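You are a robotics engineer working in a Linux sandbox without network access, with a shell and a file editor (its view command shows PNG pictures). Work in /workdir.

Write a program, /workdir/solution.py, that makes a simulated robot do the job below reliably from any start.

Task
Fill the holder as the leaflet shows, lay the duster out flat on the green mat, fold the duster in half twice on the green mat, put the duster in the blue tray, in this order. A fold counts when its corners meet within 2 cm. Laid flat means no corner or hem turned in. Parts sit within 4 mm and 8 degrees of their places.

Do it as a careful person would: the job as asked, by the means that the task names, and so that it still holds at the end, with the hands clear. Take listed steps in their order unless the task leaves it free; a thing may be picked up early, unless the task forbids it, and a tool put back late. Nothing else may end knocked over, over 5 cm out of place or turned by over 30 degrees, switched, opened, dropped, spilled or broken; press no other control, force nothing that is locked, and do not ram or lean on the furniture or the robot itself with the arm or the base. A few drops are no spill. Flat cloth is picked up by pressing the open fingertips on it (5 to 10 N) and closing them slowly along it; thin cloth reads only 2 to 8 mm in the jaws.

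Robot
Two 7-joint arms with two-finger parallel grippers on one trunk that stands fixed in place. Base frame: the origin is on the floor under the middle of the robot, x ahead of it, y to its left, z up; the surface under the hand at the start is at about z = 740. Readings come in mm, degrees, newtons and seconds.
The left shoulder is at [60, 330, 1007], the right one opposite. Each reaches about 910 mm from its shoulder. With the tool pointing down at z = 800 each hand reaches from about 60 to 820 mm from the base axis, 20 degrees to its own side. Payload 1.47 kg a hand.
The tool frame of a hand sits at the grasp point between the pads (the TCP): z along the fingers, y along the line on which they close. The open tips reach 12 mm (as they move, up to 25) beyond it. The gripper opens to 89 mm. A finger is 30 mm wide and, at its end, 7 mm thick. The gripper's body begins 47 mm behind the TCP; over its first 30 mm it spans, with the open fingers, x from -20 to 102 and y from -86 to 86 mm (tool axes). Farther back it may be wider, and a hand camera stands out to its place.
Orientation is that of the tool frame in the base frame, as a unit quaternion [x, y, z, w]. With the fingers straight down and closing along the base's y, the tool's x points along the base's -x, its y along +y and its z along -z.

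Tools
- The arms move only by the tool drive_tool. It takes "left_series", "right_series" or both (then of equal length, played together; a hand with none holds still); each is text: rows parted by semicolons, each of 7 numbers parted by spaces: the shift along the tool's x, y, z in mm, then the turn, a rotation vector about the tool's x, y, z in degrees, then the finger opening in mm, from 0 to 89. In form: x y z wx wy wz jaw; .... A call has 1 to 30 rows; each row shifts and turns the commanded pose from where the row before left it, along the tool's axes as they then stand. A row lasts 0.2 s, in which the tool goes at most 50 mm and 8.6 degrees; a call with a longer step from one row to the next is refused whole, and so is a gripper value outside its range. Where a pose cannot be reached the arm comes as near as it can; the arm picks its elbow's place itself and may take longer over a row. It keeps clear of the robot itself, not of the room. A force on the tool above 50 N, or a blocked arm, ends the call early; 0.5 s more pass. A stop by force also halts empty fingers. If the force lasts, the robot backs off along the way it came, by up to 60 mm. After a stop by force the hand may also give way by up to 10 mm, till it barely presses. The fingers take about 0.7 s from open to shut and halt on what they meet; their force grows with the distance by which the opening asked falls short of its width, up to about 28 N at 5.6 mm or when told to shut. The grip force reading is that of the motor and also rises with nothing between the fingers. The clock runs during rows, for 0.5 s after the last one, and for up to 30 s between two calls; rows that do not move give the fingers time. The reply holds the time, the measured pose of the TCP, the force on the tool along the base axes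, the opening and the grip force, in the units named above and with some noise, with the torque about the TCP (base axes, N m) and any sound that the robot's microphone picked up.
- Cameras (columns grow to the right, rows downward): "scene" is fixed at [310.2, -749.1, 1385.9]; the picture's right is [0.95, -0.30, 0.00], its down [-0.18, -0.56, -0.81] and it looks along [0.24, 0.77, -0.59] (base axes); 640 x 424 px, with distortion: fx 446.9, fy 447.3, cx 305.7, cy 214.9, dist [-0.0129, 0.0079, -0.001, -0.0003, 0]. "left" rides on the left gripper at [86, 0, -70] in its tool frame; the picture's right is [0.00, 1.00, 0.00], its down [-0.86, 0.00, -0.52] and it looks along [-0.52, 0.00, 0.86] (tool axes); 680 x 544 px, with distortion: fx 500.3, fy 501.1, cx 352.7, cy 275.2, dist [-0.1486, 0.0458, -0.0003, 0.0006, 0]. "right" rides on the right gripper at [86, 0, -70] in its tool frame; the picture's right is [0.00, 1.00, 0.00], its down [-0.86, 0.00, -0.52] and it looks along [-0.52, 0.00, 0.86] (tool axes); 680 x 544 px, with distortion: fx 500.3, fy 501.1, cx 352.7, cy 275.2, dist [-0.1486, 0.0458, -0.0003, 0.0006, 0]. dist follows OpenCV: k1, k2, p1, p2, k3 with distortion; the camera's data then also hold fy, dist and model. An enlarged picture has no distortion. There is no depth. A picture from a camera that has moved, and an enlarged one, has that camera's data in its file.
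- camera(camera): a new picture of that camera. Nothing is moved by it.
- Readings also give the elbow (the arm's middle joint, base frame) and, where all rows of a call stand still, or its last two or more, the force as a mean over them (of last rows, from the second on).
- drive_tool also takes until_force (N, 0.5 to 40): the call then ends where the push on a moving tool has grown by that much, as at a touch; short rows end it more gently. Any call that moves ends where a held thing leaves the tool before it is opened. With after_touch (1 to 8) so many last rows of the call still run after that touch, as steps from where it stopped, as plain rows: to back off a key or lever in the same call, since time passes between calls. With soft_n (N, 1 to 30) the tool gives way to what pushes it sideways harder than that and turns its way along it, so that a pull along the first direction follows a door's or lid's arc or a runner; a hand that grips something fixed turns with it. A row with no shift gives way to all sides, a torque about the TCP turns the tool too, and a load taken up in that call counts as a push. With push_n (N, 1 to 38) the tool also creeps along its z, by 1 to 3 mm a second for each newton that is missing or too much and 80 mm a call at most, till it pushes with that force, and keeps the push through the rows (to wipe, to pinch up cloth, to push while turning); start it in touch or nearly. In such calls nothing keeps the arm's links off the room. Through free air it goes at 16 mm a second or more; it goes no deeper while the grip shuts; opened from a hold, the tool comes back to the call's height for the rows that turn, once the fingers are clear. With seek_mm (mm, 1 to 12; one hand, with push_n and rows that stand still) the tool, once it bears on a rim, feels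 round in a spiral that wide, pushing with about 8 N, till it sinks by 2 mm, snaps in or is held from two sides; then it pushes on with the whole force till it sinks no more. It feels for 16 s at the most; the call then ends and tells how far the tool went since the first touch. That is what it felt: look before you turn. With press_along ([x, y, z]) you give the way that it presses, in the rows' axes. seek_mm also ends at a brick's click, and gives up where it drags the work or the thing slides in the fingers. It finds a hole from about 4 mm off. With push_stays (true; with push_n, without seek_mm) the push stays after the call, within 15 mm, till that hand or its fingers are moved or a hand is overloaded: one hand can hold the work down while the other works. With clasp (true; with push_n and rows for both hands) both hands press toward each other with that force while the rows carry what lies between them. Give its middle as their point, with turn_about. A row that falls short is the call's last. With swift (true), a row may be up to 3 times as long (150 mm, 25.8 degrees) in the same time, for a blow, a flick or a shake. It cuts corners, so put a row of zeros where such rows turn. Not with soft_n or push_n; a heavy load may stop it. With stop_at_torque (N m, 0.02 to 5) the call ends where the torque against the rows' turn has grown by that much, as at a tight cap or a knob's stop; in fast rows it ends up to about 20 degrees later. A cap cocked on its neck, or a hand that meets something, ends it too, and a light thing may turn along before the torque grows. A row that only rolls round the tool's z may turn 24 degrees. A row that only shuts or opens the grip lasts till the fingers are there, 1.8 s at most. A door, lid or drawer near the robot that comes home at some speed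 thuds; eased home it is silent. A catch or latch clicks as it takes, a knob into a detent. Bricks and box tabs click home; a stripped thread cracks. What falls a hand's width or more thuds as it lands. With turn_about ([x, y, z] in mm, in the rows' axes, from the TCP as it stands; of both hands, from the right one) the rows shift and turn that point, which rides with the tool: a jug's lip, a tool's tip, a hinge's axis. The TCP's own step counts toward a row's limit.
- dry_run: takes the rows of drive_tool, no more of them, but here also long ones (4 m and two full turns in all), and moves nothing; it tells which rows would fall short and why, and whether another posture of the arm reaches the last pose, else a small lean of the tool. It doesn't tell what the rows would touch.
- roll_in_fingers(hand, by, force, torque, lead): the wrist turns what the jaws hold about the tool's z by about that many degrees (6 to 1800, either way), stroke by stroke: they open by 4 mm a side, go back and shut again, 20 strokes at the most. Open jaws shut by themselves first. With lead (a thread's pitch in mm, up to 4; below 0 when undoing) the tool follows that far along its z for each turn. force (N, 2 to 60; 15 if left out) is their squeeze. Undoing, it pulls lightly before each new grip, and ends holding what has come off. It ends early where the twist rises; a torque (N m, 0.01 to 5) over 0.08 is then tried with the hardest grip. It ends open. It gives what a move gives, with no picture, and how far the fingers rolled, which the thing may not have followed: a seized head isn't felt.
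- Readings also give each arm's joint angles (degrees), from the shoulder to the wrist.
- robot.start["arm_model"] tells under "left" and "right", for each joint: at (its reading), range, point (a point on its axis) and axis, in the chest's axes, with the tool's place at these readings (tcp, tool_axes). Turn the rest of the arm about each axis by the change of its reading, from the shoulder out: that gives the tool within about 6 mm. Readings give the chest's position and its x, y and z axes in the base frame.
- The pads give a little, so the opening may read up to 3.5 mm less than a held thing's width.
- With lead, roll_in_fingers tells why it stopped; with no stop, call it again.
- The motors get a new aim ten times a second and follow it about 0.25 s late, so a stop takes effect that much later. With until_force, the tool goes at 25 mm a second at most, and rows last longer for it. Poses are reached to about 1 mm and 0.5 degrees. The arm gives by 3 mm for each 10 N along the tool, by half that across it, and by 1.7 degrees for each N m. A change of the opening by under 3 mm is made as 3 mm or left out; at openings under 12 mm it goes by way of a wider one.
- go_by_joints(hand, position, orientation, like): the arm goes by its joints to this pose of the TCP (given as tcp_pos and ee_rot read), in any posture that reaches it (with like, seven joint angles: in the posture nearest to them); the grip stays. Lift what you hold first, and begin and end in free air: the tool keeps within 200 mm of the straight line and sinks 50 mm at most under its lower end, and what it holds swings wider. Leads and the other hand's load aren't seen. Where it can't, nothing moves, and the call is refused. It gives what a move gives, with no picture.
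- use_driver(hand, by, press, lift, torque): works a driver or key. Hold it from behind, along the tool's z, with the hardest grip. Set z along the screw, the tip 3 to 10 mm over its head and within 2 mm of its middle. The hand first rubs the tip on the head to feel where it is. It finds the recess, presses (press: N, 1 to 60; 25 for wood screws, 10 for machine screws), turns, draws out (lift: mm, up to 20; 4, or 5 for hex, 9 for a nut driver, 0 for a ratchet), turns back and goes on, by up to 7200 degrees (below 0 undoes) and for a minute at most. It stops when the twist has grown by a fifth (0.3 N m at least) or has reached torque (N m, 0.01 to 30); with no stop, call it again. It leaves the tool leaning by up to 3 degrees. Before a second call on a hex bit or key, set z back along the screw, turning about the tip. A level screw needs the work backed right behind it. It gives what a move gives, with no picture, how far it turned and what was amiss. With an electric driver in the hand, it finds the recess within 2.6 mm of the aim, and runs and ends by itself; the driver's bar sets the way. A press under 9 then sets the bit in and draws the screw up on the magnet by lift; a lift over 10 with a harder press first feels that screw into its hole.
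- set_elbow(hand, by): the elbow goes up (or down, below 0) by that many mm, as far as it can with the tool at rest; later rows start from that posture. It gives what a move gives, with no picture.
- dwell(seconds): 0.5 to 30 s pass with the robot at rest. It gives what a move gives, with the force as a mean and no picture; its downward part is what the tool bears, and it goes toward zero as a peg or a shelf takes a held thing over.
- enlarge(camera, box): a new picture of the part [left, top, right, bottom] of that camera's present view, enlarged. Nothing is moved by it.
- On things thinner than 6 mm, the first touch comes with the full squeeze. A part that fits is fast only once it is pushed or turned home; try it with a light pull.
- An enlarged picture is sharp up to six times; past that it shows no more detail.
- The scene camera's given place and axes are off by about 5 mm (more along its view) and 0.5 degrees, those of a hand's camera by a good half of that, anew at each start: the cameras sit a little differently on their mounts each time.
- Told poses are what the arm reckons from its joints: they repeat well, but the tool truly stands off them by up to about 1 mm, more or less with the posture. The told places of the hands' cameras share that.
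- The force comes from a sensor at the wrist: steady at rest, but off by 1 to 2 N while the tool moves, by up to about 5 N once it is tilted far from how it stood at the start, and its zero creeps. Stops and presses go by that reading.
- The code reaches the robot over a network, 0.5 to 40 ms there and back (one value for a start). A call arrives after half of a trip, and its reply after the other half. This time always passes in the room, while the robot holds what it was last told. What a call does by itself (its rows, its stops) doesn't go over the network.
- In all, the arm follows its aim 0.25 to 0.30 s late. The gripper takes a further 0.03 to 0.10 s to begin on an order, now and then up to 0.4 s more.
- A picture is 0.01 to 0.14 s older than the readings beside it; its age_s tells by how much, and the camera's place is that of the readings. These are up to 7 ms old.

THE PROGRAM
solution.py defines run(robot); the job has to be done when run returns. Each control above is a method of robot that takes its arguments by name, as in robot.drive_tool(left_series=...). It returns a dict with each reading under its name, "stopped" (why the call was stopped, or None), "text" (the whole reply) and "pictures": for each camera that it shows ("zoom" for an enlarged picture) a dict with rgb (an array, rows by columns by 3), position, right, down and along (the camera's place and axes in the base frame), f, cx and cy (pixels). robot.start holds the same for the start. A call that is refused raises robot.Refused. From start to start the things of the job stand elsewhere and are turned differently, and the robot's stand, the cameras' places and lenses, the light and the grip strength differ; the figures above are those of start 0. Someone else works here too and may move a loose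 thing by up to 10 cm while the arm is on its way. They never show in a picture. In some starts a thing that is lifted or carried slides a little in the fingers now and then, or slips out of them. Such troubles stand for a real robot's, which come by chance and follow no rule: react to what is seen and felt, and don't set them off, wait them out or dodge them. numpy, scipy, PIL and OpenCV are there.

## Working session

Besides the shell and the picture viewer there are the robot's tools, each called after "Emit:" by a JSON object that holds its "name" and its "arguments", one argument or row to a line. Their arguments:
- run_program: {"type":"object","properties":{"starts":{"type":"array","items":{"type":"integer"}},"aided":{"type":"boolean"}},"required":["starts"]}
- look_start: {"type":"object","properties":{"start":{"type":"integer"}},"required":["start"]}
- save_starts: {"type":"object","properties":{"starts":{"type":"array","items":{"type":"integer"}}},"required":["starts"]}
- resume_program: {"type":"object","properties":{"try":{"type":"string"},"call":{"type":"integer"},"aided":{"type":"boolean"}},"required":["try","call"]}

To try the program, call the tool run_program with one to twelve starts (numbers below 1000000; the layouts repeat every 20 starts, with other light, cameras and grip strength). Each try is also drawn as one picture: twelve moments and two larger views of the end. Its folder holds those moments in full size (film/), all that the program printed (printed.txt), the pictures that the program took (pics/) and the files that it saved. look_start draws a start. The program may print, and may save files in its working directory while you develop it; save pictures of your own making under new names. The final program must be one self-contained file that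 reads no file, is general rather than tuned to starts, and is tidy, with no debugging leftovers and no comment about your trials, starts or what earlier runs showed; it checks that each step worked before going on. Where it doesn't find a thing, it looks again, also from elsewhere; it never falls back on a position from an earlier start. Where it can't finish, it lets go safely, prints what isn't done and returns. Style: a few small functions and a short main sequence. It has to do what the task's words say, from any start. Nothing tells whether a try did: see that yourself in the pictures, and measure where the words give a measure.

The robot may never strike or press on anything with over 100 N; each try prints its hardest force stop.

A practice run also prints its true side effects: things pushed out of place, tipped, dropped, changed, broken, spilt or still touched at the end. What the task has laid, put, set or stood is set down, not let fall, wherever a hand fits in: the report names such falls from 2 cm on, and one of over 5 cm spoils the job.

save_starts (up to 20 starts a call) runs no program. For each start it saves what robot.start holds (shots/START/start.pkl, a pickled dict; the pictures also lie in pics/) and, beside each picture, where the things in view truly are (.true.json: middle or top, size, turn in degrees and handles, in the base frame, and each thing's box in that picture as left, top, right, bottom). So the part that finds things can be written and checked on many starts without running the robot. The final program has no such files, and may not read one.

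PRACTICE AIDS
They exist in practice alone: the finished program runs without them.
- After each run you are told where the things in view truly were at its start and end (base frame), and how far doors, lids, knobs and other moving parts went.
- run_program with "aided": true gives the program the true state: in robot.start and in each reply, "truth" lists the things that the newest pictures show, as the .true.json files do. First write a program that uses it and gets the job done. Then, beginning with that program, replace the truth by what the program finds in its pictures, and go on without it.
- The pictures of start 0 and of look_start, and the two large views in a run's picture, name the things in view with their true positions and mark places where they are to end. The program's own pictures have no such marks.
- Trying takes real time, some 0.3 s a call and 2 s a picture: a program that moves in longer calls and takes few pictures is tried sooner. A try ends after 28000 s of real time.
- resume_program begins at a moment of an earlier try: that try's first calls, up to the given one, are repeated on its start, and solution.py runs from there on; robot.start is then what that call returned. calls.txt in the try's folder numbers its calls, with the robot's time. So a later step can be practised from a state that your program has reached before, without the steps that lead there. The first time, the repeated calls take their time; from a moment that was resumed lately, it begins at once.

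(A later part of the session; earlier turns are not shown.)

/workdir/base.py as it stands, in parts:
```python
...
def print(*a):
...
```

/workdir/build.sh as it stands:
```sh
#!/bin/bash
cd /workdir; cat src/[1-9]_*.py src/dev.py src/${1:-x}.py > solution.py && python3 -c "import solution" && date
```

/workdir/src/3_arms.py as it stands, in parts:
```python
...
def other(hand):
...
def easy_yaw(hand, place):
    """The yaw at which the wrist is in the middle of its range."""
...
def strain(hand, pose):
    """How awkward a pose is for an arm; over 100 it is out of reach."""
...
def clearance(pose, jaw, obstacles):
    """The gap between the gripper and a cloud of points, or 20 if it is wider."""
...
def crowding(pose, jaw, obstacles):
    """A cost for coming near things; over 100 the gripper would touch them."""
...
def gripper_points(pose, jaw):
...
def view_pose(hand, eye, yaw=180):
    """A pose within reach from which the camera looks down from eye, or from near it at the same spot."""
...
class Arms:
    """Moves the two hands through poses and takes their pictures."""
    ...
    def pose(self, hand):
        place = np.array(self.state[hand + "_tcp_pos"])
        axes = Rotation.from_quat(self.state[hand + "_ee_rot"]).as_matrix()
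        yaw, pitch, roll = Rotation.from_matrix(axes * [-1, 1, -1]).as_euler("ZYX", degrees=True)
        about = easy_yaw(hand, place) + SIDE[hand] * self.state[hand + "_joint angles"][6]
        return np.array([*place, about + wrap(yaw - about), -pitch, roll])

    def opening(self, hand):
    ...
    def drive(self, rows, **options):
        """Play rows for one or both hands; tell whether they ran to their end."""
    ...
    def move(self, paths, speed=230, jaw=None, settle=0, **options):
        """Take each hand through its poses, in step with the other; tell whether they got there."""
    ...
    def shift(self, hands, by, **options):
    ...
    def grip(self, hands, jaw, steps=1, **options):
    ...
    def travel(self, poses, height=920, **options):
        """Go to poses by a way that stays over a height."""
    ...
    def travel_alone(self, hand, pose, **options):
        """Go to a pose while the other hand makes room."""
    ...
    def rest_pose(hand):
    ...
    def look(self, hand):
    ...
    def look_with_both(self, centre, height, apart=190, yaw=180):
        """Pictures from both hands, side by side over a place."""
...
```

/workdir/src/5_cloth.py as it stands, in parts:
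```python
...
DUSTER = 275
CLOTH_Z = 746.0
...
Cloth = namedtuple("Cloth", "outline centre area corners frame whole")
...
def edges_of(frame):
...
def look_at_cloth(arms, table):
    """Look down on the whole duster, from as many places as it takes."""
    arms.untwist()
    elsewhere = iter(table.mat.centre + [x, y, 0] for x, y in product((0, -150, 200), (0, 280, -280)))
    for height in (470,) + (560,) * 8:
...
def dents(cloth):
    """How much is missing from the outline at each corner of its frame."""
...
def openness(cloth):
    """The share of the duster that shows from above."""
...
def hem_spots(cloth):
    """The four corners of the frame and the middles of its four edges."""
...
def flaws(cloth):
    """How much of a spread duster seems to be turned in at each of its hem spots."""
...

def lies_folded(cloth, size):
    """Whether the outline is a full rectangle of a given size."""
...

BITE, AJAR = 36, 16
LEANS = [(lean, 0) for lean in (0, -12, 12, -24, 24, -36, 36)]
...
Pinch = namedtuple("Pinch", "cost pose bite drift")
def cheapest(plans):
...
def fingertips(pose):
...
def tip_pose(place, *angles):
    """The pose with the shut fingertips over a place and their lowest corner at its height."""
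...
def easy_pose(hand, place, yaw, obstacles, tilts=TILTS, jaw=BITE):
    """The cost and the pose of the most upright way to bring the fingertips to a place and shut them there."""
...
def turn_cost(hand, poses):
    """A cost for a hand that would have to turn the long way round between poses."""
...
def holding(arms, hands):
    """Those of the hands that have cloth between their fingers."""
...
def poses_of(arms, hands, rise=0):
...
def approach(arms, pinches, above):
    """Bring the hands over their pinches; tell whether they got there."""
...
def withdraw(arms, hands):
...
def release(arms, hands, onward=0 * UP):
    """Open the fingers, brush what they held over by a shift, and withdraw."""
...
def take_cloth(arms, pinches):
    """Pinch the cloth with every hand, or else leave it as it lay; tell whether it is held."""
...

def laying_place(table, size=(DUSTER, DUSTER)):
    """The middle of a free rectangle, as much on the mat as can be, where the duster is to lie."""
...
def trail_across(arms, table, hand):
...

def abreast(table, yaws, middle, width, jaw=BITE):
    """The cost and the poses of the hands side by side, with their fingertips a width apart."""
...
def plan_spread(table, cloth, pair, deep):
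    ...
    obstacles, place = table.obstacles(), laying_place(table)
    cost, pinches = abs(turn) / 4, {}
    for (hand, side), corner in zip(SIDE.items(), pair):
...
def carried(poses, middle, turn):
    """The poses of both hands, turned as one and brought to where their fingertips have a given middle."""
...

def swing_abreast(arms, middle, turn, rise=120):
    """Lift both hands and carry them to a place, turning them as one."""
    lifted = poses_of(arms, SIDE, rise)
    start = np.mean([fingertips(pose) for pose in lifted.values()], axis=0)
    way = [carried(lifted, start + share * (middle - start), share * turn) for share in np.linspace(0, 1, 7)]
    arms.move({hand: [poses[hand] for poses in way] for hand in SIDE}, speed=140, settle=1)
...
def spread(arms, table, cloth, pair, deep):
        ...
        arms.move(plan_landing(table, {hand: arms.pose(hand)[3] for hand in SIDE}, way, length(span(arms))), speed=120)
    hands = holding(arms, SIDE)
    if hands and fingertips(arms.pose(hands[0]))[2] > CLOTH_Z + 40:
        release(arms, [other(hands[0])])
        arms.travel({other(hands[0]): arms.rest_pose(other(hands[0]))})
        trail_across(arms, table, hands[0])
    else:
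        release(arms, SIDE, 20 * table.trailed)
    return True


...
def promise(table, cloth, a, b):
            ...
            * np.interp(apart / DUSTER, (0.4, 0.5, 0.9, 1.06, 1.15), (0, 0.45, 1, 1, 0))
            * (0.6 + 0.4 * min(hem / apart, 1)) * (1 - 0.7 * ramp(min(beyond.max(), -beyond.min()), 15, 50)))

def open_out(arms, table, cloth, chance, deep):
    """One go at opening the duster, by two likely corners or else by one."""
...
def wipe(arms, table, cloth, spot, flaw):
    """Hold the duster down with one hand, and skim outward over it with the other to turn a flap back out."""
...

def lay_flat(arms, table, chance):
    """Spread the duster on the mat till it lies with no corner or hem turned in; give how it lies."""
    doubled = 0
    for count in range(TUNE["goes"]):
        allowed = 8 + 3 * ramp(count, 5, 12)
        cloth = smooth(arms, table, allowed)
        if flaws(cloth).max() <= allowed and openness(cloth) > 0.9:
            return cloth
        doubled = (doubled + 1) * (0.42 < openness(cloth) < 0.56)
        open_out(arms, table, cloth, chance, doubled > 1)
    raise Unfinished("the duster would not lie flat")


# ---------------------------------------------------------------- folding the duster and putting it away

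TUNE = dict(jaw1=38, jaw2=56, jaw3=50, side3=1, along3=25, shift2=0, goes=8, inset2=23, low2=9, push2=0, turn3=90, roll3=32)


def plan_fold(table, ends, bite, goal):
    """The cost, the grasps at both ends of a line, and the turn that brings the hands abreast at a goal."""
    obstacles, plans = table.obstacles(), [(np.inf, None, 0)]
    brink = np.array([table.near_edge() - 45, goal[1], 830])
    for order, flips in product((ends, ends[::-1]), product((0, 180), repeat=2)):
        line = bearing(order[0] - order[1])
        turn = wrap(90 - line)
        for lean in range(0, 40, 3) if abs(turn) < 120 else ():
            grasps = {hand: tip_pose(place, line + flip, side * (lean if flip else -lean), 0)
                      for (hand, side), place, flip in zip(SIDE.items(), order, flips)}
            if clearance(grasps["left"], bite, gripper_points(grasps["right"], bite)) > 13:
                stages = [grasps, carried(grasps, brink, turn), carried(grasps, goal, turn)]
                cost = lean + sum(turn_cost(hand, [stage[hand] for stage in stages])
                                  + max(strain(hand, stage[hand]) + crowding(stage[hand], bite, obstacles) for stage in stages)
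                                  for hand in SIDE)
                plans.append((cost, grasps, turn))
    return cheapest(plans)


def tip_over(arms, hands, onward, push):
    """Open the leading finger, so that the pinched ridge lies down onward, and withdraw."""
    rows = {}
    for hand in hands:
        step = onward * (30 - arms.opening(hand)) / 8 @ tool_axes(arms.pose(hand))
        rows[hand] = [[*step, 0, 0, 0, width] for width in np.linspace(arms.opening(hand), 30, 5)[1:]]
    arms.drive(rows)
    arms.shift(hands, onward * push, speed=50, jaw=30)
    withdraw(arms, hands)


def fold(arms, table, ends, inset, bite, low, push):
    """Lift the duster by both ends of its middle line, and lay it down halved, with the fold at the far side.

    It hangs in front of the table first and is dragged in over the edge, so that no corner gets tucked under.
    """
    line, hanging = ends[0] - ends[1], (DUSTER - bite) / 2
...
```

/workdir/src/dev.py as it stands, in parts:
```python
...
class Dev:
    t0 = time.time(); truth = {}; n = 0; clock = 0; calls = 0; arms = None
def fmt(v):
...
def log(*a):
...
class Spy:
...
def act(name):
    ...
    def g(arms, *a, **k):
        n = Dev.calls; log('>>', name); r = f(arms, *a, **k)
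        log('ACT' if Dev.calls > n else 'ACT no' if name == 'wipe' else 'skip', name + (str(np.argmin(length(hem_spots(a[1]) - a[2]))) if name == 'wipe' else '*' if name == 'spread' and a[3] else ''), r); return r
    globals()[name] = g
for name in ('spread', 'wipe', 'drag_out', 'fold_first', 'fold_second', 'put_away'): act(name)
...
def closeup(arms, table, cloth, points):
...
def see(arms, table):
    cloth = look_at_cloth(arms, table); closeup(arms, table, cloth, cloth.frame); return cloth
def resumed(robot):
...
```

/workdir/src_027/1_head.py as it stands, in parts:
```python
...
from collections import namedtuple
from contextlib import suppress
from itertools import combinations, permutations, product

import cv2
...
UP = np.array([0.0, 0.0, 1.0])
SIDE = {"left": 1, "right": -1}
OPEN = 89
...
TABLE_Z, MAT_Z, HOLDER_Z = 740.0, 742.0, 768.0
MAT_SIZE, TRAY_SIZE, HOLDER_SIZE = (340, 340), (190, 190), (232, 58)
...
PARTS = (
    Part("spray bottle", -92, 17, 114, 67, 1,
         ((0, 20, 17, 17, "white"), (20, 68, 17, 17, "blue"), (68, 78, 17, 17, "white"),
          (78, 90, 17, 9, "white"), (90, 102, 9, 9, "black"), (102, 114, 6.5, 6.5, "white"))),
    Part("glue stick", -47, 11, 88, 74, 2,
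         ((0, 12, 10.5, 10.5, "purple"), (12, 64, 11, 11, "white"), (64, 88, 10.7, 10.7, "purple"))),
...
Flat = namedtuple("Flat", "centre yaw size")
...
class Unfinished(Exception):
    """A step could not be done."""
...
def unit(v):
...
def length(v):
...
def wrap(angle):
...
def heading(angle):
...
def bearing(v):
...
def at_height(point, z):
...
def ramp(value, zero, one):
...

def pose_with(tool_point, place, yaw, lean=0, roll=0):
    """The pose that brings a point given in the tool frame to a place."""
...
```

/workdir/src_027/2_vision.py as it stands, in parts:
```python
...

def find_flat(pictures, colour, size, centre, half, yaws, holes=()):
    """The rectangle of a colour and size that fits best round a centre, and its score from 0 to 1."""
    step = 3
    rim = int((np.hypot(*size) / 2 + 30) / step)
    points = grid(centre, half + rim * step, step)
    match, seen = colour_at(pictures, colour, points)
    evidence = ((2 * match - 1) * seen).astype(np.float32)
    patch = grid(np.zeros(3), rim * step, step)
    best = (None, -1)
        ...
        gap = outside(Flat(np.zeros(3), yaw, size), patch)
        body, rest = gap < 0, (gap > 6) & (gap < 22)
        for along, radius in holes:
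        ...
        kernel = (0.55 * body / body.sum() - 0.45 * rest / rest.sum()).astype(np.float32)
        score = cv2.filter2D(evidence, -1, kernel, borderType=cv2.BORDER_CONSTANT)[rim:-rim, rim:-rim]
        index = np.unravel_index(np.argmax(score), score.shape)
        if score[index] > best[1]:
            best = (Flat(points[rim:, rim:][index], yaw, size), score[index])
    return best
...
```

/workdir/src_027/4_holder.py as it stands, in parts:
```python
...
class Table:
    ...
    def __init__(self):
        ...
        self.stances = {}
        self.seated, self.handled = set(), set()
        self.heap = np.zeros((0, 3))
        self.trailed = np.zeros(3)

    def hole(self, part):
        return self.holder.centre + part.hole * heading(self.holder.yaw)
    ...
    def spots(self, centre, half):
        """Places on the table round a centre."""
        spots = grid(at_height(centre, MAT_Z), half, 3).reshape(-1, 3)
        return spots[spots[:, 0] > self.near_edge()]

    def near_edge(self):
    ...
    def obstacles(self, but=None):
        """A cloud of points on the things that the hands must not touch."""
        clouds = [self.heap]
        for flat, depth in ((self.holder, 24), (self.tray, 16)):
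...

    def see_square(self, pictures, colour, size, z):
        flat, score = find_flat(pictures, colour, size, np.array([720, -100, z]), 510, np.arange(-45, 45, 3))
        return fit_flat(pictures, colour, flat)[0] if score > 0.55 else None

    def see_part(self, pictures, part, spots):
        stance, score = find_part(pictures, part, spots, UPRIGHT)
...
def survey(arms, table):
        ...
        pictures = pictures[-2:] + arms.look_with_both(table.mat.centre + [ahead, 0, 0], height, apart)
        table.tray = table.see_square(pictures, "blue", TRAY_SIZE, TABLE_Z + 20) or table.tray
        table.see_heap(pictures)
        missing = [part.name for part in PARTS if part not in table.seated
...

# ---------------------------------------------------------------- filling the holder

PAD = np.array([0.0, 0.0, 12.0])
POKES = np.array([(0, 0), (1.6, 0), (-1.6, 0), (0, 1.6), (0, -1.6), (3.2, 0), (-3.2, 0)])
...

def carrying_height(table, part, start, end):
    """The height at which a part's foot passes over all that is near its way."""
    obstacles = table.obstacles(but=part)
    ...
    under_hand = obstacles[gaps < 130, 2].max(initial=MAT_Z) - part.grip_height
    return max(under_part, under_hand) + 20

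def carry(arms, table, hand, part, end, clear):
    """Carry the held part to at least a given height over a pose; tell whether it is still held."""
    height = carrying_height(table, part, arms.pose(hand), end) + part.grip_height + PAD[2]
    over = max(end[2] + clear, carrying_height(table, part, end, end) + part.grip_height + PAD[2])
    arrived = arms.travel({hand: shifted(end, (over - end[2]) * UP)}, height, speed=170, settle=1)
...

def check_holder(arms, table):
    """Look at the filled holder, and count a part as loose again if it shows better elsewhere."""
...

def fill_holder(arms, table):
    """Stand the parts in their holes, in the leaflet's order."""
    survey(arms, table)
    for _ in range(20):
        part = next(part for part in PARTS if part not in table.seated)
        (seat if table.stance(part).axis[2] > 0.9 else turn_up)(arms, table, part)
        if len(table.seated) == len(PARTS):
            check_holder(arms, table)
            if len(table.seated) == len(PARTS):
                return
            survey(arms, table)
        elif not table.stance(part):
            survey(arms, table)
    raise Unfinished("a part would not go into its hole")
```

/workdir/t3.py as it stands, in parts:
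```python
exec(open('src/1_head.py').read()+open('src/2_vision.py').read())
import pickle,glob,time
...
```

View /workdir/v/a.jpg

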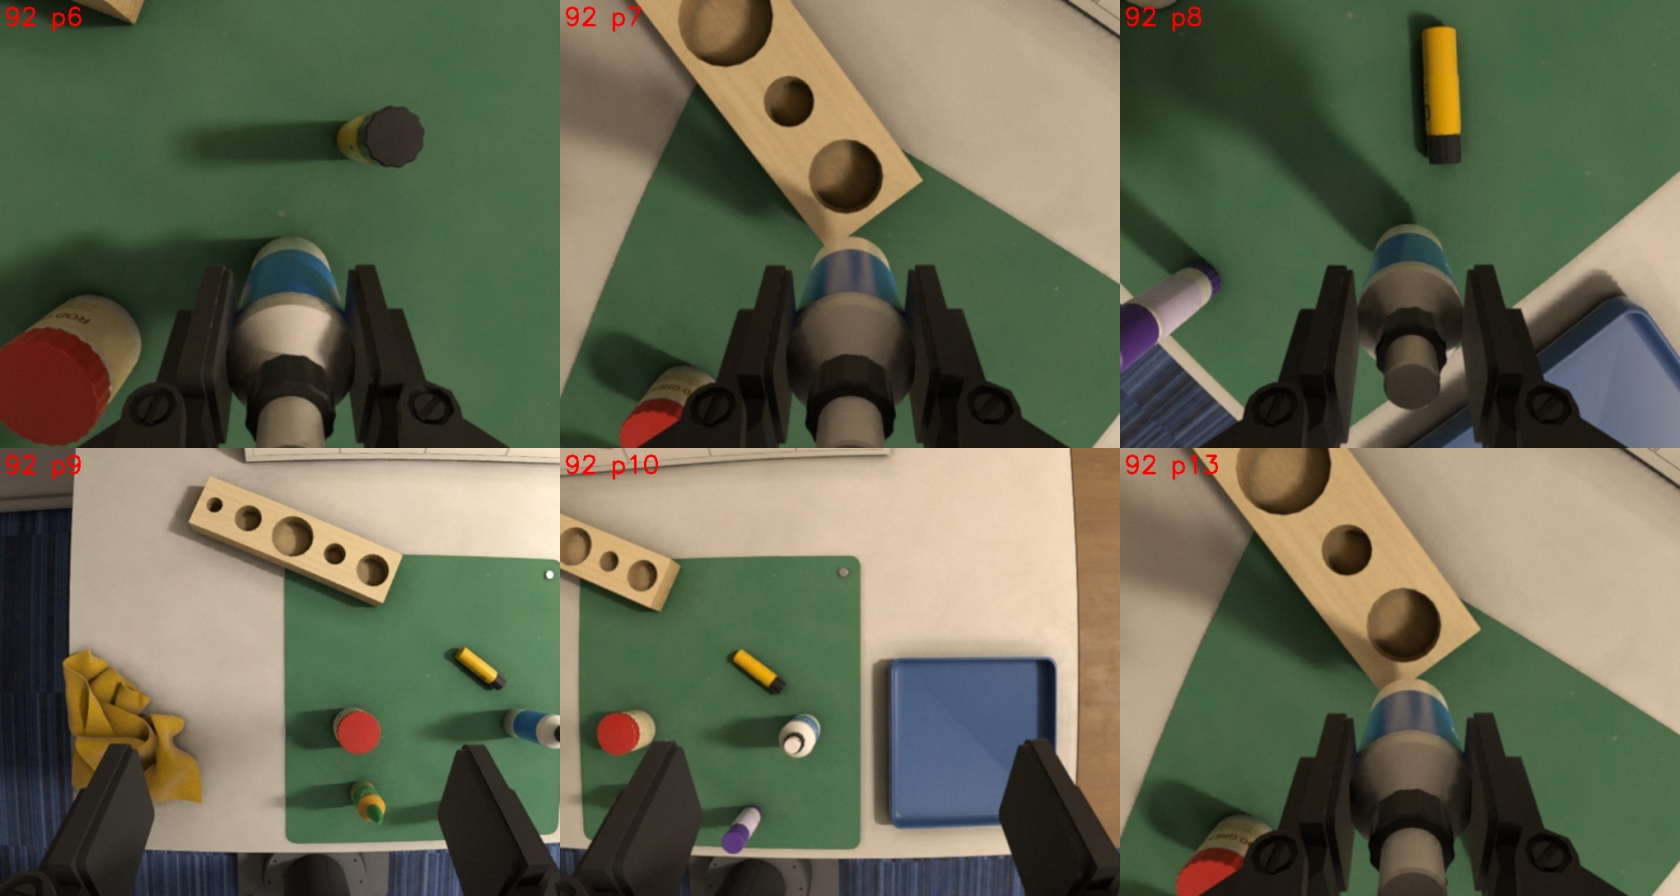

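```bash
cd /workdir && python3 - <<'E'
from sub import F
h=F('1_head.py')
h.rep('from contextlib import suppress\n','from contextlib import suppress\nfrom copy import copy\n')
h.rep('def pose_with(','''def pose_of(place, axes):
    yaw, pitch, roll = Rotation.from_matrix(axes * [-1, 1, -1]).as_euler("ZYX", degrees=True)
    return np.array([*place, yaw, -pitch, roll])


def pose_with(''')
a=F('3_arms.py')
a.rep('''        place = np.array(self.state[hand + "_tcp_pos"])
        axes = Rotation.from_quat(self.state[hand + "_ee_rot"]).as_matrix()
        yaw, pitch, roll = Rotation.from_matrix(axes * [-1, 1, -1]).as_euler("ZYX", degrees=True)
        about = easy_yaw(hand, place) + SIDE[hand] * self.state[hand + "_joint angles"][6]
        return np.array([*place, about + wrap(yaw - about), -pitch, roll])
''','''        pose = pose_of(self.state[hand + "_tcp_pos"], Rotation.from_quat(self.state[hand + "_ee_rot"]).as_matrix())
        about = easy_yaw(hand, pose) + SIDE[hand] * self.state[hand + "_joint angles"][6]
        pose[3] = about + wrap(pose[3] - about)
        return pose
''')
g=F('4_holder.py')
g.rep('''        """Places on the table round a centre."""
        spots = grid(at_height(centre, MAT_Z), half, 3).reshape(-1, 3)
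        return spots[spots[:, 0] > self.near_edge()]
''','''        """Places on the table round a centre, clear of the duster."""
        spots = grid(at_height(centre, MAT_Z), half, 3).reshape(-1, 3)
        room, _ = cKDTree(self.heap[:, :2]).query(spots[:, :2])
        return spots[(spots[:, 0] > self.near_edge()) & (room > 18)]
''')
g.rep('return max(under_part, under_hand) + 20','return max(under_part, under_hand - 20)')
g.rep('''    """The height at which a part's foot passes over all that is near its way."""''','''    """The height that a part's foot has to clear on its way."""''')
g.rep('''arms.pose(hand), end) + part.grip_height + PAD[2]
    over = max(end[2] + clear, carrying_height(table, part, end, end) + part.grip_height + PAD[2])''','''arms.pose(hand), end, 45)
    over = max(end[2] + clear, carrying_height(table, part, end, end, 20))''')
g.sub('carrying_height','''def carrying_height(table, part, start, end, spare):
    """The height of the hand at which it passes over all that is near its way, with room to spare under the part."""
    obstacles = table.obstacles(but=part)
    gaps, _ = cKDTree(np.linspace(start[:2], end[:2], 60)).query(obstacles[:, :2])
    under_part = obstacles[gaps < part.radius + 30, 2].max(initial=MAT_Z)
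    under_hand = obstacles[gaps < 130, 2].max(initial=MAT_Z)
    return max(under_part + spare + part.grip_height, under_hand + 20) + PAD[2]
''')
g.rep('self.seated, self.handled = set(), set()','self.seated, self.handled, self.nudged = set(), set(), set()')
g.sub('check_holder','''def holder_is_full(arms, table):
    """Look at the holder and the tray again, and count a part as loose if it shows better elsewhere than in its hole."""
    pictures = arms.look_with_both(table.holder.centre - [110, 0, 0], 420, 140)
    table.see_holder(pictures)
    for part in list(table.seated):
        foot = table.stance(part).foot
        _, home = find_part(pictures, part, grid(foot, 6, 3).reshape(-1, 3), UPRIGHT)
        if home < 0.25:
            table.see_heap(pictures)
            spots = table.spots(table.mat.centre, 420)
            if table.see_part(pictures, part, spots[outside(table.holder, spots) > 5]):
                table.seated.remove(part)
    return len(table.seated) == len(PARTS)
''')
g.rep('Look at the holder and the tray again, and','Look at the holder again, and')
g.sub('fill_holder','''def fill_holder(arms, table):
    """Stand the parts in their holes, in the leaflet's order."""
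    misses = 0
    while len(table.seated) < len(PARTS) or not holder_is_full(arms, table):
        part = next(part for part in PARTS if part not in table.seated)
        if not table.stance(part) or misses % 3 == 2:
            survey(arms, table)
        (seat if table.stance(part).axis[2] > 0.9 else turn_up)(arms, table, part)
        misses = 0 if part in table.seated else misses + 1
        table.goes += 1
        if table.goes > 40:
            raise Unfinished(f"the {part.name} would not go into its hole")
''')
g.rep('        self.trailed = np.zeros(3)\n','        self.trailed = np.zeros(3)\n        self.goes = 0\n')
g.rep('clouds = [self.heap]','clouds = [self.heap] if but else []')
g.rep('''"""A cloud of points on the things that the hands must not touch."""''','''"""A cloud of points on all that the hands must not touch while they handle a part, or else the duster."""''')

f=F('5_cloth.py')
f.sub('laying_place','''def plan_place(table, width=DUSTER):
    """The cost and the middle of a free place for the duster, as much on the mat as can be."""
    size = (DUSTER, width)
    cover = box_points([(-side / 2, side / 2) for side in (*size, 0)], 15)
    shifts = grid(np.zeros(3), 90, 5).reshape(-1, 3)
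    places = table.mat.centre + shifts
    holder, tray = (outside(flat, places[:, None] + cover).min(axis=1) for flat in (table.holder, table.tray))
    off_mat = np.maximum(np.abs(shifts[:, :2]) - np.subtract(MAT_SIZE, size) / 2 + 8, 0)
    cost = (0.2 * length(shifts) + off_mat.sum(axis=1) + 4 * np.maximum(off_mat[:, 0] - 12, 0)
            + 0.5 * np.maximum(65 - holder, 0) + 6 * np.maximum(14 - holder, 0)
            + 0.5 * np.maximum(40 + (DUSTER - width) / 3 - tray, 0) + 4 * np.maximum(16 - tray, 0))
    return cost.min(), at_height(places[np.argmin(cost)], CLOTH_Z)


def laying_place(table, width=DUSTER):
    return plan_place(table, width)[1]


def plan_nudge(table, name, quarter):
    """What the duster's place would cost with the tray or the holder pushed a little by one side, and how to push."""
    flat, after = getattr(table, name), copy(table)
    way = heading(flat.yaw + 90 * quarter)
    setattr(after, name, flat._replace(centre=flat.centre + NUDGE * way))
    bounds = Flat(table.mat.centre + [20, 0, 0], 0, (420, 780))
    if outside(bounds, corners_of(getattr(after, name))).max() > 0:
        return np.inf, name, way, None, None
    place = at_height(flat.centre - way * (flat.size[quarter % 2] / 2 + 28), TABLE_Z + 10)
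    obstacles, jaw = table.obstacles(), min(70, flat.size[1 - quarter % 2] - 22)
    obstacles[obstacles[:, 2] > HOLDER_Z + 5] -= 15 * way
    cost, pose, hand = cheapest((*easy_pose(hand, place, bearing(way) + flip, obstacles, LEANS[:3], jaw), hand)
                                for hand, flip in product(SIDE, (0, 180)))
    return plan_place(after)[0] + max(0, cost - 60), name, way, hand, Pinch(cost, pose, jaw, None)


def make_room(arms, table):
    """Where the tray or the holder leaves too little of the mat for the duster, slide it aside by a little."""
    table.tray = look_at_tray(arms, table)
    before, _ = plan_place(table)
    if before > 90 and not table.nudged:
        after, name, way, hand, push = cheapest(plan_nudge(table, *how) for how in product(("tray", "holder"), range(4)))
        if after < before - 35 and approach(arms, {hand: push}, 40):
            if arms.move({hand: push.pose}, speed=25, until_force=4):
                arms.shift([hand], (NUDGE + 13) * way, speed=20, until_force=12)
            arms.shift([hand], -15 * way, speed=60)
            withdraw(arms, [hand])
            table.nudged = True
            table.tray = look_at_tray(arms, table)
            fill_holder(arms, table)
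''')
g=F('4_holder.py')
g.rep('self.seated, self.handled, self.nudged = set(), set(), set()','self.seated, self.handled = set(), set()')
g.rep('        self.goes = 0\n','        self.goes, self.nudged = 0, False\n')
g.rep('''

# ---------------------------------------------------------------- filling the holder''','''

def look_at_tray(arms, table):
    """Find the tray anew, from as many places as it takes."""
    hand, pictures = "left" if table.tray.centre[1] > 0 else "right", []
    for x, y, z in ((-55, 0, 450), (-60, 120, 540), (30, -90, 540)):
        arms.travel_alone(hand, view_pose(hand, table.tray.centre + [x, y, z]), jaw=OPEN, settle=1)
        pictures.append(arms.look(hand))
        tray = table.see_tray(pictures)
        if tray:
            return tray
    raise Unfinished("the blue tray was not found")


# ---------------------------------------------------------------- filling the holder''')
f=F('5_cloth.py')
f.rep('BITE, AJAR = 36, 16','BITE, AJAR, NUDGE = 36, 16, 30')
f.sub('carried','''def carried(poses, middle, turn, tip=0):
    """The poses of both hands, turned and tipped forward as one, with the middle of their fingertips at a place."""
    start = np.mean([fingertips(pose) for pose in poses.values()], axis=0)
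    rotation = Rotation.from_euler("zy", [turn, tip], degrees=True).as_matrix()
    return {hand: pose_of(middle + rotation @ (pose[:3] - start), rotation @ tool_axes(pose)) for hand, pose in poses.items()}
''')
f.rep('def swing_abreast(arms, middle, turn, rise=120):','def swing_abreast(arms, middle, turn, tip=0):')
f.rep('poses_of(arms, SIDE, rise)\n    start','poses_of(arms, SIDE, 130)\n    start')
f.rep('share * turn) for share','share * turn, share * tip) for share')
E
cat > t15.py <<'E'
import numpy as np, solution as S, t9, time
from itertools import product
for s in range(20):
    t=t9.table(s); t0=time.time()
    c,p=S.plan_place(t); b=S.cheapest(S.plan_nudge(t,*h) for h in product(("tray","holder"),range(4)))
    print(s,round(c),(p-t.mat.centre)[:2],np.round(b[0]),b[1],b[2][:2],b[3],b[4] and (round(b[4].cost),b[4].pose[3:]),round(time.time()-t0,1))
E
./build.sh y; python3 t15.py
```

```text
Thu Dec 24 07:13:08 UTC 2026
0 36 [-30.  -5.] 36.0 tray [0. 1.] right (12, array([88.,  0.,  0.])) 0.9
1 75 [-25.  65.] 39.0 tray [ 0. -1.] left (10, array([90.,  0.,  0.])) 1.3
2 3 [-15.   5.] 10.0 tray [0.2 1. ] right (12, array([78.,  0.,  0.])) 0.9
3 30 [-25.  35.] 8.0 tray [ 0.1 -1. ] right (12, array([-85.,   0.,   0.])) 1.6
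4 0 [0. 0.] 4.0 tray [0.1 1. ] right (13, array([264.,   0.,   0.])) 0.5
5 4 [-20.   0.] 6.0 tray [-0.1  1. ] right (11, array([96.,  0.,  0.])) 0.9
6 53 [-35. -10.] 53.0 tray [0. 1.] right (12, array([89.,  0.,  0.])) 0.5
7 25 [-25.   5.] 25.0 tray [-1. -0.] right (7, array([-179.,    0.,    0.])) 1.9
8 18 [-25. -15.] 25.0 tray [-0.1  1. ] right (12, array([95.,  0.,  0.])) 0.5
9 21 [-25.   0.] 22.0 tray [0. 1.] right (13, array([90.,  0.,  0.])) 1.1
10 202 [ 10. -75.] 63.0 holder [1. 0.] left (19, array([181., -12.,   0.])) 1.8
11 25 [-25.  -5.] 25.0 tray [-1. -0.] right (7, array([-178.,    0.,    0.])) 1.5
12 74 [-40.  20.] 74.0 tray [-0.  1.] right (11, array([91.,  0.,  0.])) 1.1
13 44 [-35.  25.] 44.0 tray [-0.1  1. ] right (16, array([96.,  0.,  0.])) 0.5
14 41 [-35.  10.] 41.0 tray [1.  0.2] right (29, array([190.,  12.,   0.])) 1.2
15 16 [-25.  -5.] 16.0 tray [0. 1.] right (12, array([88.,  0.,  0.])) 0.9
16 4 [-20.   0.] 5.0 tray [-0.1  1. ] right (12, array([96.,  0.,  0.])) 0.9
17 4 [-20.   0.] 4.0 tray [-0.  1.] right (12, array([91.,  0.,  0.])) 0.7
18 9 [-25.   5.] 10.0 tray [0.1 1. ] right (12, array([82.,  0.,  0.])) 0.4
19 30 [-25.   5.] 30.0 tray [-1.   0.1] right (7, array([177.,   0.,   0.])) 1.2
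```

```bash
cd /workdir && python3 - <<'E'
from sub import F
g=F('4_holder.py')
g.rep('''    def see_part(self''','''    def see_tray(self, pictures):
        tray = self.see_square(pictures, "blue", TRAY_SIZE, TABLE_Z + 20)
        self.tray = tray or self.tray
        return tray

    def see_part(self''')
g.rep('''        table.tray = table.see_square(pictures, "blue", TRAY_SIZE, TABLE_Z + 20) or table.tray
''','''        table.see_tray(pictures)
''')
g.rep('''        flat, score = find_flat(pictures, colour, size, np.array([720, -100, z]), 510, np.arange(-45, 45, 3))
        return fit_flat(pictures, colour, flat)[0] if score > 0.55 else None
''','''        flat, score = find_flat(pictures, colour, size, np.array([720, -100, z]), 510, np.arange(-45, 45, 3), rim=rim)
        return fit_flat(pictures, colour, flat)[0] if score > 0.55 else None
''')
g.rep('def see_square(self, pictures, colour, size, z):','def see_square(self, pictures, colour, size, z, rim=np.inf):')
g.rep('TRAY_SIZE, TABLE_Z + 20)\n','TRAY_SIZE, TABLE_Z + 20, 16)\n')
g.sub('look_at_tray','''def look_at_tray(arms, table):
    """Find the tray anew, from as many places as it takes; tell whether it was seen."""
    hand, pictures = "left" if table.tray.centre[1] > 0 else "right", []
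    for x, y, z in ((-55, 0, 450), (-60, 120, 540), (30, -90, 540)):
        arms.travel_alone(hand, view_pose(hand, table.tray.centre + [x, y, z]), jaw=OPEN, settle=1)
        pictures.append(arms.look(hand))
        if table.see_tray(pictures):
            return True
    return False
''')
v=F('2_vision.py')
v.rep('yaws, holes=()):\n    """The rectangle of a colour and size that','yaws, holes=(), rim=np.inf):\n    """The rectangle of a size, with a rim of a colour, that')
v.s=v.s.replace('    rim = int((np.hypot','    pad = int((np.hypot').replace('half + rim * step','half + pad * step').replace('np.zeros(3), rim * step','np.zeros(3), pad * step').replace('[rim:-rim, rim:-rim]','[pad:-pad, pad:-pad]').replace('points[rim:, rim:]','points[pad:, pad:]').replace('body, rest = gap < 0, ','body, rest = (gap < 0) & (gap > -rim), '); v.save()
f=F('5_cloth.py')
f.s=f.s.replace('table.tray = look_at_tray','look_at_tray'); f.save()
f.rep('before > 90','before > 60'); f.rep('before - 35','before - 25')
f.rep('cost, pinches = abs(turn) / 4, {}','cost, pinches = abs(turn) / 4 + 25 * (way < 0), {}')
f.rep('''    hands = holding(arms, SIDE)
    if hands and fingertips(arms.pose(hands[0]))[2] > CLOTH_Z + 40:
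        release(arms, [other(hands[0])])
        arms.travel({other(hands[0]): arms.rest_pose(other(hands[0]))})
        trail_across(arms, table, hands[0])
    else:
        release(arms, SIDE, 20 * table.trailed)
    return True
''','''    if not salvage(arms, table):
        release(arms, SIDE, 20 * table.trailed)
    return True
''')
f.rep('def abreast(','''def salvage(arms, table):
    """If the duster hangs from a hand where it should lie, trail it onto the mat; tell whether it did."""
    for hand in holding(arms, SIDE):
        if fingertips(arms.pose(hand))[2] > CLOTH_Z + 40:
            release(arms, [other(hand)])
            arms.travel({other(hand): arms.rest_pose(other(hand))})
            trail_across(arms, table, hand)
            return True
    return False


def abreast(''')
f.rep('''            * (0.6 + 0.4 * min(hem / apart, 1))''','''            * (1 - 0.15 * unit(a.tip + b.tip - 2 * cloth.centre)[0] * (openness(cloth) > 0.75))
            * (0.6 + 0.4 * min(hem / apart, 1))''')
f.sub('smooth','''def lies_clear(table, cloth):
    """Whether the duster lies on the mat, as far as there is room, and not on the tray."""
    room = outside(table.mat, corners_of(Flat(laying_place(table), 0, (DUSTER, DUSTER)))).max()
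    off_mat = np.quantile(outside(table.mat, cloth.outline), 0.9)
    return off_mat < max(room, 0) + 12 and outside(table.tray, cloth.outline).min() > -4


def smooth(arms, table, allowed):
    """Wipe out what is turned in round an open duster, and the corners that were held; give how it then lies."""
    wiped = np.zeros(8, bool)
    while True:
        cloth = look_at_cloth(arms, table)
        spots, flaw = hem_spots(cloth), flaws(cloth)
        held = (unit(spots - cloth.centre) @ table.trailed > 0.3) & (np.arange(8) < 4)
        needs = (flaw > allowed - 4 * held) * ~wiped * (flaw + 15 * held)
        if openness(cloth) < 0.84 or needs.max() == 0 or not lies_clear(table, cloth):
            return cloth
        worst = np.argmax(needs)
        wipe(arms, table, cloth, spots[worst], flaw[worst])
        wiped[worst] = True
''')
f.sub('lay_flat','''def lay_flat(arms, table, chance):
    """Spread the duster on the mat till it lies with no corner or hem turned in; give how it lies."""
    doubled = 0
    for count in range(TUNE["goes"]):
        if count % 3 == 0:
            fill_holder(arms, table)
            make_room(arms, table)
        allowed = 8 + 3 * ramp(count, 5, 12)
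        cloth = smooth(arms, table, allowed)
        if flaws(cloth).max() <= allowed and openness(cloth) > 0.9 and lies_clear(table, cloth):
            return cloth
        doubled = (doubled + 1) * (0.42 < openness(cloth) < 0.56)
        open_out(arms, table, cloth, chance, doubled > 1)
    raise Unfinished("the duster would not lie flat")
''')
f.rep('''    elsewhere = iter(''','''    if table.duster is None:
        table.duster = np.median([*table.heap, table.mat.centre], axis=0)
    elsewhere = iter(''')
s=f.s
k=s.index('# ---------------------------------------------------------------- folding the duster')
f.s=s[:k]+'''# ---------------------------------------------------------------- folding the duster and putting it away

TUNE = dict(goes=12)

# A fold is gripped at two hem spots, an inset from the hem; bias leaves its upper half longer, for the bend.
Fold = namedtuple("Fold", "spots inset bite bias thickness")
FOLDS = (Fold([4, 6], 16, 38, 0, 3), Fold([5, 7], 23, 56, 3, 9))


def plan_fold(table, ends, how, goal):
    """The cost, the grasps at both ends of a line, the turn that brings them abreast, and their tip before the table."""
    obstacles, plans = table.obstacles(), [(np.inf, {}, 0, 0)]
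    brink = np.array([table.near_edge() - 45, goal[1], 830])
    for order, flips in product((ends, ends[::-1]), product((0, 180), repeat=2)):
        line = bearing(order[0] - order[1])
        turn = wrap(90 - line)
        for lean in range(0, 31, 3) if abs(turn) < 125 else ():
            grasps = {hand: tip_pose(place + how.bias * heading(line - 90), line + flip, side * (lean if flip else -lean), 0)
                      for (hand, side), place, flip in zip(SIDE.items(), order, flips)}
            if clearance(grasps["left"], how.bite, gripper_points(grasps["right"], how.bite)) < 13:
                continue
            for tip in (0, 15, 30):
                stages = [grasps, carried(grasps, brink, turn, tip), carried(grasps, goal, turn)]
                cost = sum(max(strain(hand, stage[hand]) + crowding(stage[hand], how.bite, obstacles) for stage in stages)
                           + turn_cost(hand, [stage[hand] for stage in stages]) for hand in SIDE)
                plans.append((cost + lean + tip / 2, grasps, turn, tip))
    return cheapest(plans)


def tip_over(arms, hands, onward):
    """Open the leading finger, so that the pinched ridge lies down onward, and withdraw."""
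    rows = {}
    for hand in hands:
        step = onward * (32 - arms.opening(hand)) / 8 @ tool_axes(arms.pose(hand))
        rows[hand] = [[*step, 0, 0, 0, width] for width in np.linspace(arms.opening(hand), 32, 5)[1:]]
    arms.drive(rows)
    arms.shift(hands, onward * 6 + 8 * UP, speed=50, jaw=32)
    withdraw(arms, hands)


def fold(arms, table, cloth, how):
    """Lift the duster by both ends of its middle line, and lay it down halved, with the fold at the far side.

    It hangs in front of the table first and is dragged in over the edge, so that no corner gets tucked under.
    """
    ends, hanging = hem_spots(cloth)[how.spots], (DUSTER - how.bite) / 2
    line = ends[0] - ends[1]
    place = np.array([table.mat.centre[0] - 78, laying_place(table, length(line))[1], CLOTH_Z])
    goal = place + [hanging - DUSTER / 4, 0, how.thickness]
    cost, grasps, turn, tip = plan_fold(table, ends + how.inset * np.outer([-1, 1], unit(line)), how, goal)
    pinches = {hand: Pinch(cost, pose, how.bite, np.zeros(3)) for hand, pose in grasps.items()}
    if cost < 230 and approach(arms, pinches, 30) and take_cloth(arms, pinches):
        table.duster, brink = place, goal[0] - table.near_edge()
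        swing_abreast(arms, goal + [-brink - 45, 0, hanging + 35], turn, tip)
        way = [carried(grasps, goal + [-back, 0, up], turn, tip * back / (brink + 45))
               for back, up in ((brink + 45, hanging - 40), (brink, hanging - 40), (40, 25), (0, 0))]
        if len(holding(arms, SIDE)) == 2:
            arms.move({hand: [poses[hand] for poses in way] for hand in SIDE}, speed=90)
        if not salvage(arms, table):
            tip_over(arms, SIDE, heading(0))


def plan_tow(table, cloth, hand, flip):
    """The cost, the hand, the scoop at the duster's far edge, the path into the tray and the way that it ends."""
    obstacles, bite = table.obstacles(), 50
    outward = np.cross(unit(edges_of(cloth.frame)[3]), UP)
    onward = max(heading(table.tray.yaw + np.arange(0, 360, 90)), key=lambda way: way @ (table.tray.centre - table.mat.centre))
    goal = at_height(table.tray.centre, CLOTH_Z + 9) + onward * (DUSTER / 4 - 17)
    grasp = tip_pose(hem_spots(cloth)[7] - outward * (bite / 2 - 10), bearing(outward) + flip, 0, np.sign(flip) * 30)
    turn, place, path = wrap(bearing(onward) - bearing(outward)), hem_spots(cloth)[7] - 36 * outward + 28 * UP, []
    for share in (0.33, 0.66, 0.9):
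        place = place + 20 * heading(bearing(outward) + (share - 0.16) * turn)
        path.append(tip_pose(place, grasp[3] + share * turn, 0, 0))
    path += [tip_pose(goal + up * UP - back * onward, grasp[3] + turn, 0, 0) for back, up in ((165, 35), (95, 35), (25, 15), (0, 0))]
    cost = max(strain(hand, pose) + crowding(pose, bite, obstacles[obstacles[:, 2] > HOLDER_Z - 4]) for pose in path)
    cost += strain(hand, grasp) + crowding(grasp, bite, obstacles) + turn_cost(hand, [grasp, *path])
    return cost, hand, Pinch(cost, grasp, bite, -outward * 0.47 * bite), path, onward


def put_away(arms, table, cloth):
    """Scoop up the folded duster by its fold and tow it over the rim into the tray."""
    if not look_at_tray(arms, table):
        raise Unfinished("the blue tray was not found")
    cost, hand, scoop, path, onward = cheapest(plan_tow(table, cloth, *how) for how in product(SIDE, (-90, 90)))
    if cost < 200 and approach(arms, {hand: scoop}, 30) and take_cloth(arms, {hand: scoop}):
        arms.move({hand: path}, speed=70)
        table.duster = fingertips(arms.pose(hand)) - 45 * onward
        tip_over(arms, [hand], onward)
        look_at_tray(arms, table)
'''
f.save()
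open('/workdir/src/6_main.py','w').write('''

# ---------------------------------------------------------------- the job

STEPS = ["fill the holder", "lay the duster flat", "fold it once", "fold it twice", "put it in the tray"]


def in_tray(table, cloth):
    return outside(table.tray, cloth.outline).max() < 2


def fold_checked(arms, table, cloth, how, slack):
    """Fold the duster, again if it was not picked up; give how it lies, or None if its corners do not meet."""
    size = np.array([DUSTER / 2, DUSTER * round(2 * openness(cloth)) / 2])
    for _ in range(3):
        before = cloth
        fold(arms, table, cloth, how)
        cloth = look_at_cloth(arms, table)
        if not lies_alike(before, cloth):
            break
    return cloth if misfit(cloth, size) < slack and lies_clear(table, cloth) else None


def put_away_checked(arms, table, cloth, slack):
    """Bring the duster into the tray, again if it fell short; tell whether it lies there still folded."""
    for _ in range(3):
        put_away(arms, table, cloth)
        cloth = look_at_cloth(arms, table)
        if misfit(cloth, (DUSTER / 2, DUSTER / 2)) > slack:
            break
        if in_tray(table, cloth):
            return True
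    return False


def attempt(arms, table, chance, slack, done):
    """Go through the steps in their order, noting each that has worked, till one has not."""
    fill_holder(arms, table)
    done[:] = STEPS[:1]
    cloth = lay_flat(arms, table, chance)
    done[:] = STEPS[:2]
    for how in FOLDS:
        cloth = fold_checked(arms, table, cloth, how, slack)
        if cloth is None:
            return
        done.append(STEPS[len(done)])
    if put_away_checked(arms, table, cloth, slack):
        done[:] = STEPS if holder_is_full(arms, table) else []


def stand_clear(arms):
    """Set down whatever is still held, and take the hands out of the way."""
    for hand in holding(arms, SIDE):
        arms.shift([hand], (TABLE_Z - arms.pose(hand)[2]) * UP, speed=25, until_force=3)
        arms.grip([hand], arms.opening(hand) + 20)
    arms.travel({hand: arms.rest_pose(hand) for hand in SIDE})


def run(robot):
    arms, table, chance, done = Arms(robot), Table(), np.random.default_rng(0), []
    reason = "the duster's corners would not stay together"
    try:
        for slack in (0, 0, 2, 4, 8, 20):
            if done != STEPS:
                attempt(arms, table, chance, slack, done)
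    except (Unfinished, robot.Refused) as trouble:
        reason = trouble
    with suppress(robot.Refused):
        stand_clear(arms)
    print("All done." if done == STEPS else f"Not done ({reason}): {', '.join(STEPS[len(done):])}.")
''')
f=F('5_cloth.py')
f.sub('lies_folded','''def misfit(cloth, size):
    """By how much the outline is farther from a full rectangle of a size than corners that meet would leave it."""
    over = np.sort(length(edges_of(cloth.frame))) - np.repeat(size, 2)
    return max(over.max() - 12, -over.min() - 14, dents(cloth).max() - 12, 100 * (0.86 - cloth.area / np.prod(size)))


def lies_alike(before, after):
    """Whether the duster has kept its shape."""
    sides = [np.sort(length(edges_of(cloth.frame))) for cloth in (before, after)]
    return np.abs(sides[1] - sides[0]).max() < 12 and dents(after).max() < dents(before).max() + 5
''')
E
cat > t15.py <<'E'
import numpy as np, solution as S, t9, time
from itertools import product
for s in range(20):
    t=t9.table(s); t0=time.time()
    c,p=S.plan_place(t); b=S.cheapest(S.plan_nudge(t,*h) for h in product(("tray","holder"),range(4)))
    if c>60 and b[0]<c-25: f=getattr(t,b[1]); setattr(t,b[1],f._replace(centre=f.centre+30*b[2]))
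    p0=S.laying_place(t); p1=S.laying_place(t,275); p2=S.laying_place(t,139); p1[0]=p2[0]=t.mat.centre[0]-78
    c1,g1,u1,k1=S.plan_fold(t,p0+np.array([[0,122,0],[0,-122,0]]),S.FOLDS[0],p1+[50,0,3])
    c2,g2,u2,k2=S.plan_fold(t,p1+np.array([[46,0,0],[-46,0,0]]),S.FOLDS[1],p2+[41,0,9])
    fr=S.corners_of(S.Flat(p2,0,(139,139))); cl=S.Cloth(None,p2,0,[],fr,True)
    c3,h,sc,path,on=S.cheapest(S.plan_tow(t,cl,*how) for how in product(S.SIDE,(-90,90)))
    print(s,(p0-t.mat.centre)[:2],(p2-t.mat.centre)[1],'|',round(c1),[g[3:5].round().tolist() for g in g1.values()],k1,'|',round(c2),[g[3:5].round().tolist() for g in g2.values()],u2,k2,'|',round(c3),h,sc.pose[3],(path[3]-path[2])[:2].round(),round(time.time()-t0,1))
E
./build.sh y; python3 t15.py | sed 's/\.0//g; s/, /,/g'
```

```text
Traceback (most recent call last):
  File "<string>", line 1, in <module>
    import solution
  File "/workdir/solution.py", line 1795, in <module>
    for name in ('spread', 'wipe', 'drag_out', 'fold_first', 'fold_second', 'put_away'): act(name)
                                                                                         ~~~^^^^^^
  File "/workdir/solution.py", line 1790, in act
    f = globals()[name]
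        ~~~~~~~~~^^^^^^
KeyError: 'fold_first'
Traceback (most recent call last):
  File "/workdir/t15.py", line 1, in <module>
    import numpy as np, solution as S, t9, time
  File "/workdir/solution.py", line 1795, in <module>
    for name in ('spread', 'wipe', 'drag_out', 'fold_first', 'fold_second', 'put_away'): act(name)
                                                                                         ~~~^^^^^^
  File "/workdir/solution.py", line 1790, in act
    f = globals()[name]
        ~~~~~~~~~^^^^^^
KeyError: 'fold_first'
```

```bash
cd /workdir && python3 - <<'E'
from sub import F
d=F('dev.py')
d.rep("'fold_first', 'fold_second', 'put_away'): act(name)","'fold', 'put_away'): act(name)")
d.rep("'check_holder', ","'holder_is_full', 'Table.see_tray', 'misfit', 'lies_clear', 'in_tray', ")
d.rep("""n = Dev.calls; log('>>', name); r = f(arms, *a, **k)""","""n = Dev.calls; log('>>', name)
        if name == 'fold' and a[2] is FOLDS[0]: closeup(arms, a[0], a[1], a[1].frame)
        r = f(arms, *a, **k); Dev.last = name""")
d.rep("else '*' if name == 'spread' and a[3] else '')","else '*' if name == 'spread' and a[3] else ('_first' if a[2] is FOLDS[0] else '_second') if name == 'fold' else '')")
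d.rep("""    return cloth
def held_log""","""    if getattr(Dev, 'last', '') in ('fold', 'put_away'): closeup(arms, table, cloth, cloth.frame); Dev.last = ''
    if time.time() - Dev.t0 > Dev.limit: raise Unfinished('dev time')
    return cloth
def held_log""")
d.rep("arms = None","arms = None; limit = 1e9")
d.rep("""    cloth = look_at_cloth(arms, table); closeup(arms, table, cloth, cloth.frame); return cloth""","""    return look_at_cloth(arms, table)""")
open('/workdir/src/x.py','w').write('''_run = run
def run(robot):
    Dev.limit = 1500
    try: _run(Spy(robot))
    except Exception:
        import traceback; log(traceback.format_exc()[-700:])
    log('DONE')
def print(*a): log('SAY', *a); builtins.print(*a)
_lf = lay_flat
def lay_flat(*a):
    log('HOLDER DONE'); return _lf(*a)
''')
E
./build.sh x; python3 t15.py | sed 's/\.0//g; s/, /,/g'
```

```text
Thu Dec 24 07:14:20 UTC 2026
0 [-30.  -5.] 35 | 9 [[90,0],[270,0]] 0 | 48 [[180,-24],[180,24]] -90 0 | 20 right -90 [ -48. -187.] 2.2
1 [-25.  35.] 55 | 20 [[90,0],[270,0]] 15 | 63 [[180,24],[180,-24]] 90 30 | 6 right -90 [ -72. -120.] 2.5
2 [-15.   5.] 0 | 20 [[90,0],[270,0]] 15 | 51 [[180,-24],[180,24]] -90 30 | 7 right -90 [  30. -135.] 2
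3 [-25.  35.] 35 | 12 [[90,0],[270,0]] 0 | 55 [[180,-24],[180,24]] -90 15 | 7 right -90 [  68. -107.] 2.3
4 [0. 0.] 0 | 22 [[90,0],[270,0]] 15 | 63 [[180,24],[180,-24]] 90 30 | 6 right -90 [ -12. -142.] 1.6
5 [-20.   0.] 0 | 20 [[90,0],[270,0]] 15 | 51 [[180,-24],[180,24]] -90 30 | 7 right -90 [ -53. -145.] 1.9
6 [-35. -10.] 90 | 16 [[90,0],[270,0]] 15 | 48 [[180,-24],[180,24]] -90 15 | 13 right -90 [ -36. -255.] 1.6
7 [-25.   5.] -20 | 31 [[90,0],[270,0]] 30 | 88 [[180,-24],[180,24]] -90 30 | 6 right -90 [  34. -102.] 2.8
8 [-25. -15.] -10 | 16 [[90,0],[270,0]] 15 | 66 [[180,-24],[180,24]] -90 15 | 5 right -90 [  69. -135.] 1.5
9 [-25.   0.] 45 | 9 [[90,0],[270,0]] 0 | 47 [[180,24],[180,-24]] 90 15 | 127 right -90 [ -21. -191.] 1.8
10 [-40.   0.] -55 | 9 [[90,0],[270,0]] 0 | 41 [[180,24],[180,-24]] 90 0 | 17 right -90 [ -13. -104.] 2.6
11 [-25.  -5.] 15 | 23 [[90,0],[270,0]] 30 | 65 [[180,-24],[180,24]] -90 30 | 6 right -90 [ -16. -146.] 2.4
12 [-40.  20.] -45 | 13 [[90,0],[270,0]] 0 | 43 [[180,-24],[180,24]] -90 15 | 8 right -90 [ -41. -101.] 2.1
13 [-35.  25.] 45 | 29 [[90,0],[270,0]] 30 | 88 [[180,24],[180,-24]] 90 30 | 10 right -90 [ -61. -197.] 1.6
14 [-35.  10.] -5 | 19 [[90,0],[270,0]] 15 | 63 [[180,-24],[180,24]] -90 30 | 6 right -90 [ -59. -132.] 2.4
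15 [-25.  -5.] 0 | 16 [[90,0],[270,0]] 15 | 51 [[180,-24],[180,24]] -90 30 | 7 right -90 [   7. -148.] 1.8
16 [-20.   0.] 0 | 9 [[90,0],[270,0]] 0 | 48 [[180,-24],[180,24]] -90 15 | 13 right -90 [ -10. -150.] 1.8
17 [-20.   0.] 0 | 9 [[90,0],[270,0]] 0 | 48 [[180,-24],[180,24]] -90 15 | 13 right -90 [  49. -150.] 1.9
18 [-25.   5.] 0 | 16 [[90,0],[270,0]] 15 | 51 [[180,-24],[180,24]] -90 30 | 6 right -90 [  50. -145.] 1.5
19 [-25.   5.] 15 | 24 [[90,0],[270,0]] 30 | 82 [[180,-24],[180,24]] -90 30 | 6 right -90 [  22. -152.] 2.4
```

```bash
cd /workdir && python3 - <<'E'
from sub import F
f=F('5_cloth.py')
f.rep('def plan_tow(table, cloth, hand, flip):','def plan_tow(table, cloth, hand, roll):')
f.rep('bearing(outward) + flip, 0, np.sign(flip) * 30)','bearing(outward) + 90 * np.sign(roll), 0, roll)')
f.rep('product(SIDE, (-90, 90)))','product(SIDE, (-30, -16, 16, 30)))')
f.rep('turn_cost(hand, [grasp, *path])','turn_cost(hand, [grasp, *path]) - 2 * abs(roll)')
f.rep('if cost < 200 and approach(arms, {hand: scoop}','if cost < 100 and approach(arms, {hand: scoop}')
E
sed -i 's/(-90,90)))/(-30,-16,16,30)))/' t15.py; ./build.sh x; python3 t15.py | cut -d'|' -f4 | cut -c1-12 | tr '\n' ';'
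```

```text
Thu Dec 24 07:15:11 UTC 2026
 -40 right -; -54 right -; -53 right -; -53 right -; -54 right -; -53 right -; -47 right -; -54 right -; -55 right -; -16 right -; -43 right -; -54 right -; -52 right -; -50 right -; -54 right -; -53 right -; -47 right -; -47 right -; -54 right -; -54 right -;
```

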